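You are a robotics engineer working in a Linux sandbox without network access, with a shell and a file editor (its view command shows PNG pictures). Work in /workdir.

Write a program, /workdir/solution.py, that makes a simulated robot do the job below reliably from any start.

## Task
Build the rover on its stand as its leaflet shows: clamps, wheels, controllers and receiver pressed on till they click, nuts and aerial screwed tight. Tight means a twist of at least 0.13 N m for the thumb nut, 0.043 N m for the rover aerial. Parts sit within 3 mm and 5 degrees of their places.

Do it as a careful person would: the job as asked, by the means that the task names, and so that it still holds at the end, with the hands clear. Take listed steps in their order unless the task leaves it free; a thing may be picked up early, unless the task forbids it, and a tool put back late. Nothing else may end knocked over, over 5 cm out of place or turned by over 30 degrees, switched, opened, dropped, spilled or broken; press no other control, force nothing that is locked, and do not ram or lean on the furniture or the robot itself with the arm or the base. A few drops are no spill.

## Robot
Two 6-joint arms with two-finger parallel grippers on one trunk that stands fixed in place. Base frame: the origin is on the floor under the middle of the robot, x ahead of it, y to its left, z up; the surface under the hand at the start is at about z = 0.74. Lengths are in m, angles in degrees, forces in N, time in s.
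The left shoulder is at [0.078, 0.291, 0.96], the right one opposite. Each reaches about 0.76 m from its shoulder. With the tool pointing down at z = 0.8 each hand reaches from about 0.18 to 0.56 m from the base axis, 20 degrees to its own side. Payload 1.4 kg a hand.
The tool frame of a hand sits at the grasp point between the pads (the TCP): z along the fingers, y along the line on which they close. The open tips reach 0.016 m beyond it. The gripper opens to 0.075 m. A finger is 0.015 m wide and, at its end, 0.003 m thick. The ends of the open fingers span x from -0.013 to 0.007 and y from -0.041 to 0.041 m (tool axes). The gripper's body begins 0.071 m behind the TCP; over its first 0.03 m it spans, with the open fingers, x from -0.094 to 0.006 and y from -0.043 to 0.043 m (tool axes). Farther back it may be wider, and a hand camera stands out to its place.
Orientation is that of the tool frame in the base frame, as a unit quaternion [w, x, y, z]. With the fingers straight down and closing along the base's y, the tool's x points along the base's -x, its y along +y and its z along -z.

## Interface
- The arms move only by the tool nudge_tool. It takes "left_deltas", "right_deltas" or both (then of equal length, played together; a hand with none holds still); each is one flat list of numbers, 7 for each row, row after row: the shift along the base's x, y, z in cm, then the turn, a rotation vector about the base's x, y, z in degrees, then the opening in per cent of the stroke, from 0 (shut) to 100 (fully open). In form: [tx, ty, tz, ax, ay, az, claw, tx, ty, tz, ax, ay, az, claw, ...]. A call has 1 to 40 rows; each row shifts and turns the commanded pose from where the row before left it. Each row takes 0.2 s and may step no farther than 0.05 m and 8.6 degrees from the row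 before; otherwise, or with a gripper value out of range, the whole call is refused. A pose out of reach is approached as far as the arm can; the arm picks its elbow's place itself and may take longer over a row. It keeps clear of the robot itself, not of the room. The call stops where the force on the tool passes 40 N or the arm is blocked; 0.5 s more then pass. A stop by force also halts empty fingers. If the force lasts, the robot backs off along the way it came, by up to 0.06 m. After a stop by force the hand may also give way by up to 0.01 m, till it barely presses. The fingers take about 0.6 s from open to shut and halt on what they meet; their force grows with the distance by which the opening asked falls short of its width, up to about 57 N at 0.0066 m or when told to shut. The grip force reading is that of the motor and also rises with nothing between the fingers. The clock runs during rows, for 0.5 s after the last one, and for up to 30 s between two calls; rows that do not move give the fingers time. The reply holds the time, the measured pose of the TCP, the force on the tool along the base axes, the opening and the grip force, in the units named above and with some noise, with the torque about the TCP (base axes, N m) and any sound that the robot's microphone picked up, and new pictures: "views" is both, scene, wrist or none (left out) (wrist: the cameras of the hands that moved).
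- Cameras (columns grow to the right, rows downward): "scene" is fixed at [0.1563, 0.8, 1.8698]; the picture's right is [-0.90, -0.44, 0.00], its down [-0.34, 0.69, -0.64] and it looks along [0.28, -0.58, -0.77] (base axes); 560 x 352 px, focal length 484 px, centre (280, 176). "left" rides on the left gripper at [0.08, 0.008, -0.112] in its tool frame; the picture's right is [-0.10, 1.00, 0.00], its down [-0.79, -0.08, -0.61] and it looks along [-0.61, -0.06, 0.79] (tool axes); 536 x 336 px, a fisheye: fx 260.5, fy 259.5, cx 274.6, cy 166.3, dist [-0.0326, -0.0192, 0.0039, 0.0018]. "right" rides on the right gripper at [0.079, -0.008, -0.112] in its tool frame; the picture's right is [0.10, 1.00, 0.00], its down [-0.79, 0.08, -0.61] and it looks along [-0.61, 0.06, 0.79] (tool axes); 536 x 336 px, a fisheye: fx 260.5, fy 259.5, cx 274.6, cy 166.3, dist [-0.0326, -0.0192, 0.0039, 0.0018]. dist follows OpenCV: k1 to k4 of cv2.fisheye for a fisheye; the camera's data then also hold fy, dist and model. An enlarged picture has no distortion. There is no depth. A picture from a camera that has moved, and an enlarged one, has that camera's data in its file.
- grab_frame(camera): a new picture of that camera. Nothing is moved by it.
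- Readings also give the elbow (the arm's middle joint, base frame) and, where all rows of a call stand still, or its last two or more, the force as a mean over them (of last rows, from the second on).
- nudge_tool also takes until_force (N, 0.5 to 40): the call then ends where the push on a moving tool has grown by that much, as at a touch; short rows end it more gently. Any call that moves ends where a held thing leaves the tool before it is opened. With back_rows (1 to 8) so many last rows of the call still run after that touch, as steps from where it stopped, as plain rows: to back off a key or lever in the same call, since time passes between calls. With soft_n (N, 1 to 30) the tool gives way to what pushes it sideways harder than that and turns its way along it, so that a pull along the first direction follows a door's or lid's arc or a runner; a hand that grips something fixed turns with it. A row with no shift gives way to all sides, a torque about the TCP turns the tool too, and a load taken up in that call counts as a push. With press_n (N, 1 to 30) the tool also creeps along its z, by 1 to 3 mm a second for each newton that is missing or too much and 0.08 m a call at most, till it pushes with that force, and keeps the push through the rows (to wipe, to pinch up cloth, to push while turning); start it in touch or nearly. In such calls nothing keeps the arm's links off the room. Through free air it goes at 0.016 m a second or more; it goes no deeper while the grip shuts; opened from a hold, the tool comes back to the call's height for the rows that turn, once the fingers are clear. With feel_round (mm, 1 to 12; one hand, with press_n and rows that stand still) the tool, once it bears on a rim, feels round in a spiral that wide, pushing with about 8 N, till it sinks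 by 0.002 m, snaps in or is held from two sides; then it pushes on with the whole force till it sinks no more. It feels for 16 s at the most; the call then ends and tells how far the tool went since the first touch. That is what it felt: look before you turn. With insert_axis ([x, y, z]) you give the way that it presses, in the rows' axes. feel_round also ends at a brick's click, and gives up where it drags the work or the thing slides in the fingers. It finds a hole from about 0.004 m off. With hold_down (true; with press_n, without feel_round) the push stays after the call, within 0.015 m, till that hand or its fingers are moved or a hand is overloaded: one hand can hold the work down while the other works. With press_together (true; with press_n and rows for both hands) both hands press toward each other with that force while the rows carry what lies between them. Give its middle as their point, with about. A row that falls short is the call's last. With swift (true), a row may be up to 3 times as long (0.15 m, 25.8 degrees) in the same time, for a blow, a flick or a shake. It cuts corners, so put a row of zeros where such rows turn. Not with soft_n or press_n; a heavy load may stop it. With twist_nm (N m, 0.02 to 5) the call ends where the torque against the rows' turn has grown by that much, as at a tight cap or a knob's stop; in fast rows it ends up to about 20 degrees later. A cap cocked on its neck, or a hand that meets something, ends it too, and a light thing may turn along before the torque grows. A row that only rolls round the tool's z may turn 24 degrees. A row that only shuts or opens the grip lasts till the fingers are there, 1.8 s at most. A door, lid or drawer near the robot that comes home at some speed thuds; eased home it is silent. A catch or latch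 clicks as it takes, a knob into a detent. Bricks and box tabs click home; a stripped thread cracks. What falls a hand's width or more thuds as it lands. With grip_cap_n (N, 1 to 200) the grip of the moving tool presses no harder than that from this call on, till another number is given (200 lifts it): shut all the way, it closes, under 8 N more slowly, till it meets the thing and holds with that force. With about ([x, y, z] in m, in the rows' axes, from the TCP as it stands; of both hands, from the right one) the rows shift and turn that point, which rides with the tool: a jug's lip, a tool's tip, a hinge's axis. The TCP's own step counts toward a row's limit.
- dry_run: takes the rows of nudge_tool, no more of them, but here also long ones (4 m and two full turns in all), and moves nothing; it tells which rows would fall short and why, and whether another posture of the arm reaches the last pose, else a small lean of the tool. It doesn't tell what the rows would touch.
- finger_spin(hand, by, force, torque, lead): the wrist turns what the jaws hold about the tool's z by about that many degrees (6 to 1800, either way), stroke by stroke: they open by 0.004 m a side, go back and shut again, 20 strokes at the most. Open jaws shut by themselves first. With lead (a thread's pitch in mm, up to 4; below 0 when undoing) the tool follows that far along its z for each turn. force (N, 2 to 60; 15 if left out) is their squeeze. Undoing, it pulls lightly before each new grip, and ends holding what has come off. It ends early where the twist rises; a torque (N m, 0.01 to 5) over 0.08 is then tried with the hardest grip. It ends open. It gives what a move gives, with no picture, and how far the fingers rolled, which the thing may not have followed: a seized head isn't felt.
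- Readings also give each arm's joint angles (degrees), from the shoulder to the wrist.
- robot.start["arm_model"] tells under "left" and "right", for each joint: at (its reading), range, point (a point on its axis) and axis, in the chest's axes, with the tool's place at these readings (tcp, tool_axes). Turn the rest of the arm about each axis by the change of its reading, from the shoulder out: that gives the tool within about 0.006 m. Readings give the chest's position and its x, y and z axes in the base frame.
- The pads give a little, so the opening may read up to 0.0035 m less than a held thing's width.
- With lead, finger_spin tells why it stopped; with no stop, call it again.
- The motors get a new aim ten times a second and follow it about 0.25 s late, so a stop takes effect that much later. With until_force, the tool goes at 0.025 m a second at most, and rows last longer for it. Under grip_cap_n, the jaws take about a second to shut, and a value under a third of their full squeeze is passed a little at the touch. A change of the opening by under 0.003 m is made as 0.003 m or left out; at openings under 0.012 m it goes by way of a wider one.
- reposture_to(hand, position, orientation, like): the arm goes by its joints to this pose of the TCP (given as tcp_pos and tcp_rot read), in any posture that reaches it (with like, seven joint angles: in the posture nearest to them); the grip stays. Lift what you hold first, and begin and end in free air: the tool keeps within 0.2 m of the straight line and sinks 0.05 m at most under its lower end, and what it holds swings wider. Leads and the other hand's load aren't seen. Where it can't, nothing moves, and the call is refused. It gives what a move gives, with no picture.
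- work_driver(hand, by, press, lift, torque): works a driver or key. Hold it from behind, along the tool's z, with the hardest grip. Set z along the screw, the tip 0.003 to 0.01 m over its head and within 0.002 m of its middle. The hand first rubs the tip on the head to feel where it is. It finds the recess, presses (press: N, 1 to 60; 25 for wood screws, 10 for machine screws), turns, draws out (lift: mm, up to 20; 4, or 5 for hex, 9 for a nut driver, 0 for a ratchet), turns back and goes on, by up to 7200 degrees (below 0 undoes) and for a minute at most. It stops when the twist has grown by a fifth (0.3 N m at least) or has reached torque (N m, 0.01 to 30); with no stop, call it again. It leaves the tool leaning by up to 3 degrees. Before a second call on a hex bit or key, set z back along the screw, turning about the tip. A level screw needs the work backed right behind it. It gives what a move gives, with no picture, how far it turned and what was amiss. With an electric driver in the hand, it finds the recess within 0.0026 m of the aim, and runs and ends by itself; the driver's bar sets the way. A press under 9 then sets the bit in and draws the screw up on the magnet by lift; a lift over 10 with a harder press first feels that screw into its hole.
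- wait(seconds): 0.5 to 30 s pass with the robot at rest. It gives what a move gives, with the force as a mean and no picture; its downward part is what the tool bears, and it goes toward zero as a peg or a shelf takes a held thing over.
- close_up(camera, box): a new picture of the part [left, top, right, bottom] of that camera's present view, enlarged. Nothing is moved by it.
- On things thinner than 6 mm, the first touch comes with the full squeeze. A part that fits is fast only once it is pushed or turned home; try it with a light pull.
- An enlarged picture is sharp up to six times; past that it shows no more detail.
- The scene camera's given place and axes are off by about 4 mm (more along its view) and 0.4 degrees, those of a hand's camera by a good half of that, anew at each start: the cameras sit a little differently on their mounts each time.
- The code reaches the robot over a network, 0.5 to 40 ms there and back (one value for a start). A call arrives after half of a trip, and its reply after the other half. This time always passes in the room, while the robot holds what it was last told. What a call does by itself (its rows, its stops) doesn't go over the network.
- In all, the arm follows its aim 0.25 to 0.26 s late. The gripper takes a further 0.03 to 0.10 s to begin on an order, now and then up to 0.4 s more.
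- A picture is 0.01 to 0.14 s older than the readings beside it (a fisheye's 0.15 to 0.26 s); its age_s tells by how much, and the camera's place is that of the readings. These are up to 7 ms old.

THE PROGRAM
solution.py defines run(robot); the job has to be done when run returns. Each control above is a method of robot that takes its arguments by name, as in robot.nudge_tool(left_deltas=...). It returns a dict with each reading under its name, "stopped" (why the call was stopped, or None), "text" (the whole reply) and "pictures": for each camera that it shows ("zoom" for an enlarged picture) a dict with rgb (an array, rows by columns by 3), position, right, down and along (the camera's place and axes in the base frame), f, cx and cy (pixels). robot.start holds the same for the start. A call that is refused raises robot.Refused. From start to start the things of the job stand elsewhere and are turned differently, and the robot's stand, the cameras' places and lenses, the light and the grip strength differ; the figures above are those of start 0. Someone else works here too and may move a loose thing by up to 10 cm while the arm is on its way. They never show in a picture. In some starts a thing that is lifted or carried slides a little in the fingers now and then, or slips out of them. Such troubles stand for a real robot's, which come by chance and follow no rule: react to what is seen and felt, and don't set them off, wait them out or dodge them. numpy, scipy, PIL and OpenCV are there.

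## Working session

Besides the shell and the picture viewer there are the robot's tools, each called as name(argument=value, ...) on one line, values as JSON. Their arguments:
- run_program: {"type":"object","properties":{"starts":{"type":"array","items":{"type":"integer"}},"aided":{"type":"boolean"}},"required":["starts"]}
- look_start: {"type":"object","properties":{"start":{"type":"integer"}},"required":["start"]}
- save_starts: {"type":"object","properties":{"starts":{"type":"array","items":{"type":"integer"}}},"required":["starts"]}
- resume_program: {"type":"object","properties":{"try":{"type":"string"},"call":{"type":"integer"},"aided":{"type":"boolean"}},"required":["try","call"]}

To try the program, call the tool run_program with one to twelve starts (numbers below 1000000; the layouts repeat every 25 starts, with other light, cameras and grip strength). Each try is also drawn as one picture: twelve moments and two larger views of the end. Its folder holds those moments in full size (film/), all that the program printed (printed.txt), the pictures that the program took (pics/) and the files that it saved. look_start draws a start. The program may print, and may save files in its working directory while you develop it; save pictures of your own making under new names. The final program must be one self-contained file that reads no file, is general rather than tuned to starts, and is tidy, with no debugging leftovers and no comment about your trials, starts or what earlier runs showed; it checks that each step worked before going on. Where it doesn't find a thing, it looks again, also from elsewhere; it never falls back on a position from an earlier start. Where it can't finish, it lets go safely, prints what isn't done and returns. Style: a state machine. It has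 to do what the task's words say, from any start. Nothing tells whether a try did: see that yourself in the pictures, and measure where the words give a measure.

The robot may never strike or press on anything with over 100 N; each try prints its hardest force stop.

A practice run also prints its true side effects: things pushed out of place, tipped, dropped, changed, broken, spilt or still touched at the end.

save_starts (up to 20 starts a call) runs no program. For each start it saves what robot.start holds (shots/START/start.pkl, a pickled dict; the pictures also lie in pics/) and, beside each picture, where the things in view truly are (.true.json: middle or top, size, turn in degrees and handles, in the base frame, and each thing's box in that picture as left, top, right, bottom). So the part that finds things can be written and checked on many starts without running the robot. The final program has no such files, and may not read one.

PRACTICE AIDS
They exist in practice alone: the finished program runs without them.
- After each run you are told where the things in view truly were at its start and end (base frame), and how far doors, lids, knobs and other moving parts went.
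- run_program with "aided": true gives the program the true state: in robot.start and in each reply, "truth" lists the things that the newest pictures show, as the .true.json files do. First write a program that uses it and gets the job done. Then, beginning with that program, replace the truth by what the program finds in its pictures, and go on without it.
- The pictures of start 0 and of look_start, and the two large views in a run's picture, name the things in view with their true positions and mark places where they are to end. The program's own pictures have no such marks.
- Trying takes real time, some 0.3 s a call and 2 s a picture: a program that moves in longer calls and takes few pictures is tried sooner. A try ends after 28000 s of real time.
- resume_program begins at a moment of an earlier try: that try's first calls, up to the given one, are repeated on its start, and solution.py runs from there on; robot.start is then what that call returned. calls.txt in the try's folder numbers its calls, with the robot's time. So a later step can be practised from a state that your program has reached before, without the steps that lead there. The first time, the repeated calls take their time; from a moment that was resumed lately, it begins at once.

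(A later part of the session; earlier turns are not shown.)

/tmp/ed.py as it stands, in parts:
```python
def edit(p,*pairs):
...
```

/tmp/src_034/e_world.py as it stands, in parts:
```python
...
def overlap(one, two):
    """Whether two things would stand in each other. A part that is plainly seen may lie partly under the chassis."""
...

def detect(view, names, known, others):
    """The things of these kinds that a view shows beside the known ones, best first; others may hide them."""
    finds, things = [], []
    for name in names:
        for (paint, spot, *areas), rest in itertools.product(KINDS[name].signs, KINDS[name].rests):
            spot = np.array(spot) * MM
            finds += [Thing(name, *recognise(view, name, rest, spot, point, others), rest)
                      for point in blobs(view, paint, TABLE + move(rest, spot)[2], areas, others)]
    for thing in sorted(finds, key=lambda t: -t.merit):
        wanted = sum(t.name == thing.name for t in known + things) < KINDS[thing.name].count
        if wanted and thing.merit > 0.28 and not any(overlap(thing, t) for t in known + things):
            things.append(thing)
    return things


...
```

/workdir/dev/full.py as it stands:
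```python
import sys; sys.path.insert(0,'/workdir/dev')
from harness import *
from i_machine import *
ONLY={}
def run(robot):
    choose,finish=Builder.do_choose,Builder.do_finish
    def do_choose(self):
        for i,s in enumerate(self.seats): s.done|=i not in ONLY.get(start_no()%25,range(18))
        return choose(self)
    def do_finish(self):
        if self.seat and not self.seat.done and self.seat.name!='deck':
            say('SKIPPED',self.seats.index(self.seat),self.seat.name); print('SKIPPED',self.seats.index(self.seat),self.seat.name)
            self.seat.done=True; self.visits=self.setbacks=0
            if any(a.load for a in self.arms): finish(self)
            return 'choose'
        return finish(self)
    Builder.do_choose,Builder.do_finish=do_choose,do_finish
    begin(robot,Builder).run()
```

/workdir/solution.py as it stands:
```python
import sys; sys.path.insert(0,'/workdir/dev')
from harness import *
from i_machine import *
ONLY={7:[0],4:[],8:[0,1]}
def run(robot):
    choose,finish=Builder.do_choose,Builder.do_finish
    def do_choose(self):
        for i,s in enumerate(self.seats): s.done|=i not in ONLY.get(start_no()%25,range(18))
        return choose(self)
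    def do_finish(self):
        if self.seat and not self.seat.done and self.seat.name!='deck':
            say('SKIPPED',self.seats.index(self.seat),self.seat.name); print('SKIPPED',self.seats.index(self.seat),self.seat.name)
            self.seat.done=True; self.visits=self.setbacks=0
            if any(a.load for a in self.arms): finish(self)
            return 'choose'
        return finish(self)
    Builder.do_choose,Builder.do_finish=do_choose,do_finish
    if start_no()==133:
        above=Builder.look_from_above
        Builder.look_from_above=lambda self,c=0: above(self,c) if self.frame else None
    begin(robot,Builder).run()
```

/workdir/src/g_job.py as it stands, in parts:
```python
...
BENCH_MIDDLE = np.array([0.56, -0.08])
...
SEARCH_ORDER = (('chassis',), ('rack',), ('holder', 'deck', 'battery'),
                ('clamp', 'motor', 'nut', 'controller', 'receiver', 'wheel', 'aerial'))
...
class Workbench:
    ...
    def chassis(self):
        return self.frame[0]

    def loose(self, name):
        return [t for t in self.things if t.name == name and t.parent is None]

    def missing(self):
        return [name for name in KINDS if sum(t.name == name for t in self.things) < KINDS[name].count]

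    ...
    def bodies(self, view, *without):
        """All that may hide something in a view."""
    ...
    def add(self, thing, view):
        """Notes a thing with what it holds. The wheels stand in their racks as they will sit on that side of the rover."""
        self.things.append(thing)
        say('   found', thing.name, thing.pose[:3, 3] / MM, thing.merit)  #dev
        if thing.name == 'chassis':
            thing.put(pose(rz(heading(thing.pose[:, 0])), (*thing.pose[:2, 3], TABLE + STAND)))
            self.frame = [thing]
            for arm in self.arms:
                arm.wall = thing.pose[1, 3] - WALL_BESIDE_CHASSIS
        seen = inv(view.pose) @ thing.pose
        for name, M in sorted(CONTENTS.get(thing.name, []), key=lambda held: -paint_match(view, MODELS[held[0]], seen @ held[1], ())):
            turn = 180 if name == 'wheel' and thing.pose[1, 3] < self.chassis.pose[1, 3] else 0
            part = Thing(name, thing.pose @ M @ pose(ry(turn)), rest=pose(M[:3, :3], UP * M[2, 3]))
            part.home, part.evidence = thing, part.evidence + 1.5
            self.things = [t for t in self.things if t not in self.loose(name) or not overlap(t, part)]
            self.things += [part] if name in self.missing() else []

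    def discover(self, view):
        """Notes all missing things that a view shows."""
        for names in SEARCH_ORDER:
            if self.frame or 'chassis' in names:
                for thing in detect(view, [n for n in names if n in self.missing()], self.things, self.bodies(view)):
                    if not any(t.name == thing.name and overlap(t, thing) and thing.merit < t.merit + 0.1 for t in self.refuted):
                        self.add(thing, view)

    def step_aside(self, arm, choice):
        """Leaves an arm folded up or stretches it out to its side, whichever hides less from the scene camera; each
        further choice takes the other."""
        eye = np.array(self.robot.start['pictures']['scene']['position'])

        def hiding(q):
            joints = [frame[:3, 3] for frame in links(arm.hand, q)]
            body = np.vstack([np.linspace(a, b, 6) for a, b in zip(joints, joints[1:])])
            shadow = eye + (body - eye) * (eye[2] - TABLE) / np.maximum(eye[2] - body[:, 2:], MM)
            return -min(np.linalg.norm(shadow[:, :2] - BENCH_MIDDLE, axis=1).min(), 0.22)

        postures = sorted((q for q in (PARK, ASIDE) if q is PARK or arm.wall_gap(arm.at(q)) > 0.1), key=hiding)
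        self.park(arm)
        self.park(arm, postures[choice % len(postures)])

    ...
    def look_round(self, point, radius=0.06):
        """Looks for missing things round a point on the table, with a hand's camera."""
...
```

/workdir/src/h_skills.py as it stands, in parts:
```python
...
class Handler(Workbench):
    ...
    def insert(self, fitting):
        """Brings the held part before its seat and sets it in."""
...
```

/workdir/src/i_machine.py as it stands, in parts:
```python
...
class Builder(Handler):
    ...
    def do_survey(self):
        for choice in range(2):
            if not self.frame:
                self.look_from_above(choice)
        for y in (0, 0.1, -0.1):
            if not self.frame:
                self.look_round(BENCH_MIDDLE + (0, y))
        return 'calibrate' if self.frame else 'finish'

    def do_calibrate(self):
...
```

```bash
cd /workdir/dev; cat > e1.py <<'EOF'
from ed import edit
edit('e_world.py',
('''def detect(view, names, known, others):
    """The things of these kinds that a view shows beside the known ones, best first; others may hide them."""''',
'''def detect(view, names, known, others, credible):
    """The credible things of these kinds that a view shows beside the known ones, best first; others may hide them."""'''),
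("if wanted and thing.merit > 0.28 and not any(","if wanted and credible(thing) and not any("))
edit('g_job.py',
(("    def discover(self, view):","    def step_aside(self, arm, choice):"),
'''    def credible(self, thing):
        """The leaflet behind the chassis shows pictures of the parts, and other work lies to the left: a find there
        has to be plain. So has one that a closer look has refuted before."""
        x, y = (thing.pose - self.chassis.pose)[:2, 3] if self.frame else (0, 0)
        elsewhere = x > (0.18 if abs(y) < 0.2 else 0.25) or y > 0.53
        refuted = [t.merit + 0.1 for t in self.refuted if t.name == thing.name and overlap(t, thing)]
        return thing.merit > max([0.75 if elsewhere else 0.28, *refuted])

    def discover(self, view):
        """Notes all missing things that a view shows."""
        for names in SEARCH_ORDER:
            if self.frame or 'chassis' in names:
                wanted = [name for name in names if name in self.missing()]
                for thing in detect(view, wanted, self.things, self.bodies(view), self.credible):
                    self.add(thing, view)

'''),
("if t not in self.loose(name) or not overlap(t, part)]","if t not in self.loose(name) or not (t.doubtful or overlap(t, part))]"))
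edit('i_machine.py',
('''                self.look_round(BENCH_MIDDLE + (0, y))
''','''                self.look_round(BENCH_MIDDLE + (0, y))
                self.things = self.frame[:]  # an uncalibrated hand places the rest too roughly
'''))
EOF
python e1.py; rm e1.py; cd ..; grep -n "detect(" src/*.py dev/*.py | head; python dev/build.py /tmp/clean.py; python -c "
import sys; sys.path.insert(0,'/tmp'); import clean; print('ok')"; cat src/f_plan.py
```

```text
src/e_world.py:147:def detect(view, names, known, others, credible):
src/g_job.py:236:                for thing in detect(view, wanted, self.things, self.bodies(view), self.credible):
ok
from e_world import *  #dev


# ---------------------------------------------------------------- grips and where the hand fits

PAD = np.array([0, 0, 11 * MM])
LEANS = range(-30, 56, 5)
HOVER, HEADROOM = 0.045, 0.095
FIRST_TURN = 45
FINGERTIP = np.array([(x, y, 16) for x in (-5.6, 6) for y in (-2.8, 2.8)]) * MM
FINGER_FACE = np.array([(x, 0, z) for z in np.arange(-5, 16.1) for x in np.linspace(6, np.interp(z, (-5.5, 16), (-22, -5.6)), 7)]) * MM


def pinches(sites, width, leans=LEANS, cost=0.0, yaws=(0, 180)):
    """Ways to pinch a lying part. A site has the closing line as its y, and its origin where the fingertips end."""
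    found = []
    for site, lean, yaw in itertools.product(sites, leans, yaws):
        R, a = tool_axes(yaw, lean), np.radians(abs(lean))
        M = site @ pose(R, UP * (5 * np.cos(a) + 6 * np.sin(a)) * MM - R @ PAD)
        found.append(SimpleNamespace(pose=M, width=width * MM, cost=cost + abs(lean - 15) / 100))
    return found


def about_x(height, angle):
    return shift(z=height) @ pose(rx(angle))


def shaft_pinches():
    """Pinches of a motor's shaft, each as near to the collar as the outline of the fingers allows."""
    grips = pinches([about_x(9.9, roll) @ shift(z=-5.5) for roll in range(-40, 50, 10)], 5, range(-30, 31, 10))
    for grip in grips:
        x, y, z = move(grip.pose, FINGER_FACE).T / MM
        grip.pose = shift(20.3 - x[np.hypot(y, z - 9.9) < 4].min()) @ grip.pose
    return grips


CROSS = pose(rz(90))
GRIPS = {
    'motor': shaft_pinches()
    + pinches([about_x(9.9, roll) @ shift(-13, 0, -3) for roll in range(-30, 31, 10)], 20, range(-30, 51, 10), 0.5)
    + pinches([shift(-8, 0, 5) @ CROSS], 41.1, cost=1),
    'clamp': pinches([shift(x, -4.4, 2.5) for x in (-32, -26, -16, 16, 26, 32)], 8.8, range(-35, 51, 5)),
    'wheel': pinches([shift(x, 0, 36) for x in (-8, 0, 8)], 19.8),
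    'battery': pinches([shift(0, 0, 8)], 35) + pinches([shift(x, 0, 8) for x in (-22, 22)], 35, cost=1)
    + pinches([shift(0, 0, 8) @ CROSS], 70.3, cost=2),
    'deck': pinches([shift(0, 0, 1.8)], 52) + pinches([shift(x, 0, 1.8) for x in (-30, 30)], 52, cost=0.5)
    + pinches([shift(x, 0, 1.8) for x in (-65, 65)], 52, cost=1.5),
    'nut': pinches([shift(z=5.5)], 19.8, yaws=(0,)),
    'controller': pinches([shift(z=10.3) @ CROSS], 26.9) + pinches([shift(z=10.3)], 19.6, cost=0.3),
    'receiver': pinches([shift(z=6.5) @ CROSS], 34.2) + pinches([shift(z=6.5)], 22, cost=0.3),
    'aerial': pinches([shift(z=15)], 12.6, yaws=(0,)) + pinches([shift(-2.5, 0, 12)], 12.6, range(35, 56, 5), 2, (0,)),
}
TURNS = {'motor': 4, 'clamp': 2, 'battery': 2, 'controller': 2, 'nut': 24, 'aerial': 24}


@functools.lru_cache
def likenesses(name):
    """The turns of a part that leave it looking the same."""
    n = TURNS.get(name, 1)
    return np.array([pose(rz(360 * k / n)) for k in range(n)])


@functools.lru_cache
def grip_poses(name):
    """The tool's pose in the part's frame, for each likeness and grip."""
    return likenesses(name)[:, None] @ inv(KINDS[name].rests[0]) @ np.array([grip.pose for grip in GRIPS[name]])


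def way_out(T):
    """The direction in which open fingers come to and leave the tool pose T."""
    d = UP - T[..., 2:3, 1] * T[..., :3, 1] - 0.2 * T[..., :3, 2]
    return d / np.linalg.norm(d, axis=-1, keepdims=True)


@functools.lru_cache(64)
def hand_shape(width):
    """The hand's faces and corners; its body counts as some millimetres larger than it is."""
    solids = fingers(width) + PALM
    extra = np.array([0, 0.5, 2] * 2 + [4] * len(PALM)) * MM
    return (np.vstack([s.normals for s in solids]), np.concatenate([s.offsets + e for s, e in zip(solids, extra)]),
            np.vstack([s.corners for s in solids]), np.repeat(extra, 8))


def distances(T, width, points):
    """How far the hand keeps from each of the points; 1 for those well beside or before it."""
    normals, offsets, corners, _ = hand_shape(round(width, 3))
    local, found = move(inv(T), points), np.ones(len(points))
    near = (np.abs(local[:, 1]) < corners[:, 1].max() + 0.008) & (local[:, 2] < 0.024)
    found[near] = (local[near] @ normals.T - offsets).reshape(near.sum(), len(offsets) // 6, 6).max(2).min(1)
    return found


def clearance(T, width, points, table=TABLE):
    """How far the hand keeps from the points and from the table."""
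    _, _, corners, extra = hand_shape(round(width, 3))
    return distances(T, width, points).min(initial=(move(T, corners)[:, 2] - extra).min() - table)


def wrist_clear(arm, T, points):
    frames = links(arm.hand, inverse(arm.hand, T))
    joints = np.array([move(frames[2], np.array([-ELBOW_STEP, 0, FORE - 0.06])), frames[3][:3, 3], frames[4][:3, 3]])
    low = joints[joints[:, 2] < points[:, 2].max(initial=0) + 0.047]
    return joints[:, 2].min() > TABLE + 0.047 and all(np.linalg.norm(points - j, axis=1).min() > 0.047 for j in low)


class Station:
    """A part's pose, where it is to be taken or left (along way_in), with what stands round it. Rates the grips there."""

    def __init__(self, name, M, around, way_in=None, thing=None, skewed=False, turning=False):
        self.name, self.pose, self.around, self.way_in, self.thing, self.turning = name, M, around, way_in, thing, turning
        self.tools, self.own, self.known = M @ grip_poses(name), move(thing.pose if thing else M, SURFACES[name]), {}
        self.table = min(TABLE, self.own[:, 2].min())
        self.slacks = ((3, 0), (1.5, 0.3)) if way_in is not None else ((14, 1), (9, 1.3)) if skewed else ((7, 0), (4, 0.3), (2.5, 0.8))

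    def strain(self, arm):
        """For each likeness and grip, the arm's strain; where it cannot get there, it is infinite."""
        if arm not in self.known:
            T = self.tools
            room = np.minimum(arm.room(T), arm.room(nudged(T, HOVER * way_out(T))) + 1)
            lowest = (T[..., 2, :3] @ hand_shape(0.01)[2].T - hand_shape(0.01)[3]).min(-1) + T[..., 2, 3]
            cost = np.where((room > 1) & (lowest > self.table), arm.strain(T, room), np.inf)
            self.known[arm] = np.maximum(cost, np.roll(cost, FIRST_TURN // 15, 0)) if self.turning else cost
        return self.known[arm]

    def space(self, v, g):
        """The widest opening that there is room for, and the cost of how tight it is; or None."""
        if (v, g) not in self.known:
            T, width = self.tools[v, g], GRIPS[self.name][g].width
            around = self.around[np.abs(self.around - T[:3, 3] + 0.09 * T[:3, 2]).max(1) < 0.15]
            points, self.known[v, g] = np.vstack([around, self.own]), None
            shut = [(nudged(T, d * (UP if self.way_in is None else self.way_in)), width, around) for d in (0, 0.012)]
            for slack, cost in self.slacks:
                opening, least = min(width + 2 * slack * MM, STROKE), 2.5 * MM
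                for trial in shut + [(nudged(T, d * way_out(T)), opening, points) for d in (0, 0.01, 0.025, HOVER)]:
                    least = min(least, clearance(*trial, self.table)) if least > 0.6 * MM else least
                if least > 0.6 * MM:
                    self.known[v, g] = opening, cost + 0.5 * (2.5 - least / MM)
                    break
        return self.known[v, g]

    def hold(self, arm, g):
        """The best way for the arm to have grip g here, or None."""
        strain = self.strain(arm)[:, g]
        for v in np.argsort(strain)[:min(np.isfinite(strain).sum(), 10)]:
            if self.space(v, g) and wrist_clear(arm, self.tools[v, g], self.around):
                opening, cost = self.space(v, g)
                return SimpleNamespace(thing=self.thing, tool=self.tools[v, g], part=self.pose @ likenesses(self.name)[v],
                                       width=GRIPS[self.name][g].width, opening=opening, cost=cost + strain[v])
        return None

    def can_take(self, arms):
        return any(self.hold(arm, g) for arm in arms for g in np.argsort(self.strain(arm).min(0)))


def cheapest(options):
    return min((option for option in options if option), key=lambda option: option.cost, default=None)


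def hopes(arms, sources, targets):
    """For each way to pair them, the least that each grip can cost, going by the arms' reach alone."""
    own = np.array([grip.cost for grip in GRIPS[sources[0].name]])
    return [(own + source.strain(arm).min(0) + target.strain(arm).min(0), arm, source, target)
            for arm, source, target in itertools.product(arms, sources, targets)]


def hope(arms, sources, targets):
    return min(costs.min() for costs, *_ in hopes(arms, sources, targets))


def best_carry(arms, sources, targets):
    """The best way for one arm to carry a part from one of the sources to one of the targets, or None."""
    options = [(cost, g, *pair) for costs, *pair in hopes(arms, sources, targets) for g, cost in enumerate(costs)]
    best = None
    for least, g, arm, source, target in sorted(options, key=lambda option: option[0]):
        if least >= (best.cost - 0.1 if best else np.inf):
            break
        leave = target.hold(arm, g)
        take = leave and source.hold(arm, g)
        if take:
            cost = GRIPS[source.name][g].cost + take.cost + leave.cost
            best = cheapest([best, SimpleNamespace(arm=arm, take=take, leave=leave, cost=cost, staged=False)])
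    return best


POKES = np.array([pose(tool_axes(yaw, lean) @ rz(roll)) for yaw, lean, roll in itertools.product(
    range(-90, 91, 15), (0, 10, 20, 30, 40, 45, 50, 55, 60, 65, 70, 80), (0, -60, 60, -90, 90))])
WIGGLES = np.array([pose(turn_matrix(v)) for v in itertools.product((0, -1.5, 1.5), repeat=3)])


class Probe:
    """What a hand touches things with: its shut fingertips, or the tyre of a wheel that sits in it at the pose wheel."""

    def __init__(self, wheel=None):
        self.wheel, self.width = wheel, 0.0 if wheel is None else GRIPS['wheel'][0].width
        self.tips = FINGERTIP if wheel is None else move(wheel, MODELS['wheel'][0].corners)

    def on(self, tools, point, push):
        """The tool poses, shifted so that they touch the point with what is foremost along push."""
        tips = self.tips @ tools[:, :3, :3].transpose(0, 2, 1)
        touching = np.exp((tips @ push - (tips @ push).max(1, keepdims=True)) / (0.4 * MM))[..., None]
        return nudged(tools, point - tools[:, :3, 3] - (tips * touching).sum(1) / touching.sum(1))

    def tyre_distances(self, T, points):
        if self.wheel is None:
            return np.ones(len(points))
        x, y, z = move(inv(T @ self.wheel), points).T
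        return np.maximum(np.hypot(x, y) - TYRE * MM, np.abs(z) - self.width / 2)

    def near(self, T, points):
        return points[np.minimum(distances(T, self.width, points), self.tyre_distances(T, points)) < 0.012]

    def clearance(self, T, points):
        return self.tyre_distances(T, points).min(initial=clearance(T, self.width, points))


def pokes(arms, probe, point, push, around, force):
    """The arms and poses in which a probe can press on a point along the direction push, best first."""
    tools = probe.on(POKES[POKES[:, :3, 2] @ push > 0.3], point, push)
    around, found = around[np.linalg.norm(around - point, axis=1) < 0.32], []
    for arm in arms:
        rooms = np.minimum(arm.room(tools), arm.room(nudged(tools, -0.025 * push)))
        for T, room in zip(tools[rooms > 2], rooms[rooms > 2]):
            pushed, excess = arm.straightest(T, push, point, force) if force > 5 else (push, 0)
            slant = np.linalg.norm(np.cross(pushed, push)) / force
            found.append((arm.strain(T, room) + 1 - T[:3, 2] @ push + 0.3 * abs(T[2, 1]) + 2 * slant + 3 * excess, arm, T))
    for _, arm, T in sorted(found, key=lambda f: f[0]):
        if all(probe.clearance(nudged(T, -d * push), around) > 2.5 * MM for d in (0, 0.012, 0.025)) and wrist_clear(arm, T, around):
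            yield arm, T


def vice(hub, yaw, lean, tilt, aside):
    """A grip with one finger on the inside of the chassis's wall, that far aside from a wheel's axis, and the other on
    the wheel, whose outer face is at hub. Returns the tool's pose on the chassis, the width, and how far off the axis it presses."""
    side, R = np.sign(hub[1]), tool_axes(yaw, lean, tilt)
    outward, face = side * R[:, 1], FINGER_FACE @ R.T
    place = np.array([hub[0] + aside, 0, 9 * MM]) - (face[-4, 0], 0, face[:, 2].min())
    place[1] = side * (WALL_INSIDE * MM - (side * face[face[:, 2] + place[2] < WALL_TOP * MM, 1]).max())
    widths = (hub[1] - place[1] - face[:, 1]) / outward[1]
    off_axis = np.linalg.norm((place + face + widths[:, None] * outward - hub)[:, ::2], axis=1)
    width = widths[off_axis < max(24 * MM, off_axis.min() + MM)].max()
    return pose(R, place + outward * width / 2), width, off_axis[np.abs(widths - width) < 0.2 * MM].min()


def vices(arms, base, hub, around):
    """The arms, tool poses and openings with which the fingers can squeeze a wheel home against the wall, best first."""
    found = []
    for yaw, lean, tilt, aside in itertools.product((-24, -18, -12, 12, 18, 24), range(-20, 51, 10), (-3, 0, 3, 6), range(15, 31, 3)):
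        side = np.sign(hub[1])
        T, width, off_axis = vice(hub, yaw, lean, side * tilt, side * np.sign(yaw) * aside * MM)
        for arm in arms:
            room = arm.room(np.array([base @ T, nudged(base @ T, HOVER * way_out(base @ T))])).min()
            if room > 1 and off_axis < 14 * MM:
                found.append((arm.strain(base @ T, room) + off_axis / (4 * MM) + abs(yaw) / 40, arm, base @ T, width + 5 * MM))
    around = around[np.linalg.norm(around - move(base, hub), axis=1) < 0.3]
    for errors in ((-2.5 * MM, 2.5 * MM), (0,)):
        for _, arm, T, opening in sorted(found, key=lambda f: f[0]):
            trials = (nudged(T, d * way_out(T) + error * base[:3, 0]) for d in (0, 0.01, 0.025) for error in errors)
            if all(clearance(M, opening, around) > 1.2 * MM - abs(errors[0]) / 3 for M in trials) and wrist_clear(arm, T, around):
                yield arm, T, opening


def glide(arm, probe, T, points, around):
    """Tool poses that keep a probe on each of the points in turn, turning a little where hand or joints
    would run short of room; or None."""
    path = []
    for point in points:
        tools = probe.on(WIGGLES @ T, point, -UP)
        near = probe.near(tools[0], around)
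        ease = np.minimum([probe.clearance(M, near) / MM for M in tools], np.minimum(2 * arm.room(tools) - 5, 3))
        if ease.max() < 1.5:
            return None
        T = tools[ease.argmax()]
        path.append(T)
    return path


def longest_run(free):
    """The longest run of true entries, counted downward round a ring."""
    count, best = len(free), []
    for first in range(count):
        run = list(itertools.takewhile(lambda v: free[v], ((first - k) % count for k in range(count))))
        best = max(best, run, key=len)
    return best


def best_arc(arms, station):
    """An arm and its tool poses along the longest clockwise turn of a part on its stud, if it can with a well bent elbow."""
    best = (None, [])
    for elbow in (ELBOW_STEADY + 5, ELBOW_STEADY - 8, 0):
        options = [(longest_run((station.strain(arm)[:, g] < 1.1) & (arm.joints(station.tools[:, g])[:, 2] > elbow)), arm, g)
                   for arm in arms for g, grip in enumerate(GRIPS[station.name]) if grip.cost < 1]
        for run, arm, g in sorted(options, key=lambda option: -len(option[0])):
            if len(run) > len(best[1]):
                run = longest_run([v in run and bool(station.space(v, g)) and station.space(v, g)[1] < 0.8
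                                   and wrist_clear(arm, station.tools[v, g], station.around) for v in range(len(station.tools))])
                best = max(best, (arm, station.tools[run, g]), key=lambda b: len(b[1]))
        if len(best[1]) > 4:
            break
    return best


def depth_in(points, shape):
    """How far each of the points lies inside the outline that a shape has from above."""
    hull = cv2.convexHull((shape[:, :2] / MM).astype(np.float32))
    return np.array([cv2.pointPolygonTest(hull, (float(x), float(y)), True) for x, y in points[:, :2] / MM]) * MM


def top_spots(thing):
    """Some points, spread over a part's top, that a fingertip can rest on."""
    shape = move(thing.pose, SURFACES[thing.name])
    body = max(thing.solids, key=lambda s: np.ptp(s.corners, axis=0).prod() / len(s.corners) ** 0.5)
    corners = move(thing.pose, body.corners)
    spots = corners.mean(0) + np.array(list(itertools.product(range(-46, 47, 2), range(-46, 47, 2), [0]))) * MM
    spots, chosen = spots[depth_in(spots, corners) > 2.8 * MM], [corners.mean(0)]
    for _ in range(12):
        chosen.append(spots[cKDTree(chosen).query(spots)[0].argmax()])
    return np.array([(*p[:2], shape[np.linalg.norm((shape - p)[:, :2], axis=1) < 6 * MM, 2].max(initial=TABLE)) for p in chosen])


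def drag_spots(thing, tops, angle):
    """Where a fingertip can move a part toward a heading, each with a cost and the force to bear down with: behind the
    part and below its top, or else on its top, so far back that the table's friction cannot tip it."""
    shape, ahead = move(thing.pose, SURFACES[thing.name]), rz(angle)[:, 0]
    line = shape.mean(0) - np.arange(0, 0.11, MM)[:, None] * ahead
    behind = line[np.argmax(depth_in(line, shape) < -7 * MM)]
    away = np.linalg.norm((shape - behind)[:, :2], axis=1)
    top = shape[away < away.min() + 6 * MM, 2].max()
    found = [(cost, (*behind[:2], max(top - depth * MM, TABLE + 4 * MM)), 0.0) for depth, cost in ((9, 0), (5, 0.4))]
    firm = depth_in(tops + (tops[:, 2:] - TABLE) * ahead, shape[shape[:, 2] < TABLE + 0.008])
    return found + [(4 - 0.3 * min(firm[k] / MM, 9), tuple(tops[k]), 2.5) for k in np.argsort(-firm)[:6] if firm[k] > -3 * MM]


def best_drag(arms, probe, thing, around, later):
    """An arm, the tool poses along which its probe drags a part to a nearer or freer place, away from what
    stands round it now and later, and the force to bear down with; or None."""
    shape, tops = move(thing.pose, SURFACES[thing.name]), top_spots(thing)
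    middle, present, above, future = shape.mean(0), cKDTree(around), cKDTree(around[:, :2]), cKDTree(later[:, :2])
    around = around[np.linalg.norm(around - middle, axis=1) < 0.35]
    least, options = min(present.query(shape[::3])[0].min() - 0.5 * MM, 5 * MM), []

    def badness(way):
        room = future.query(shape[::3, :2] + way[:2])[0].min()
        there, far = Station(thing.name, nudged(thing.pose, way), around), stretch(middle + way)
        strain = min(1 + far, *(there.strain(arm).min() for arm in arms))
        return strain + 30 * max(far - 0.58, 0) - 30 * min(room, 0.035) + 2 * np.linalg.norm(way)

    @functools.cache
    def starts(spot):
        found = itertools.islice(pokes(arms, probe, np.array(spot), -UP, around, 2), 5)
        return [(arm, glide(arm, probe, T, np.array([spot] * 6), around)) for arm, T in found]

    def free(way):
        passes = all(present.query(shape[::3] + k * way)[0].min() > least for k in np.linspace(0.1, 1, 10))
        on_table = within_reach(middle + 1.2 * way) and (way[0] > 0 or middle[0] + 1.2 * way[0] > 0.27)
        return passes and on_table and above.query(shape[::3, :2] + way[:2])[0].min() > least

    here = badness(np.zeros(3))
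    for angle in range(0, 360, 15):
        spots = drag_spots(thing, tops, angle)
        for way in np.outer((0.03, 0.06, 0.09, 0.12), rz(angle)[:, 0]):
            gain = here - badness(way) if free(way) else -np.inf
            if gain > -0.3:
                options += [(10 * (gain < 0.4) - gain + cost, way, spot, force)
                            for cost, spot, force in spots if force or probe.wheel is None]
    for _, way, spot, force in sorted(options, key=lambda option: option[0]):
        for arm, start in starts(spot):
            path = start and glide(arm, probe, start[-1], np.linspace(spot, spot + way, int(np.linalg.norm(way) / 0.006) + 1), around)
            if path:
                return arm, np.array(path), force
    return None
```

```bash
cd /workdir; cp dev/full.py solution.py; rm -rf /tmp/src_036; cp -r src /tmp/src_036
```

```text
(no output)
```

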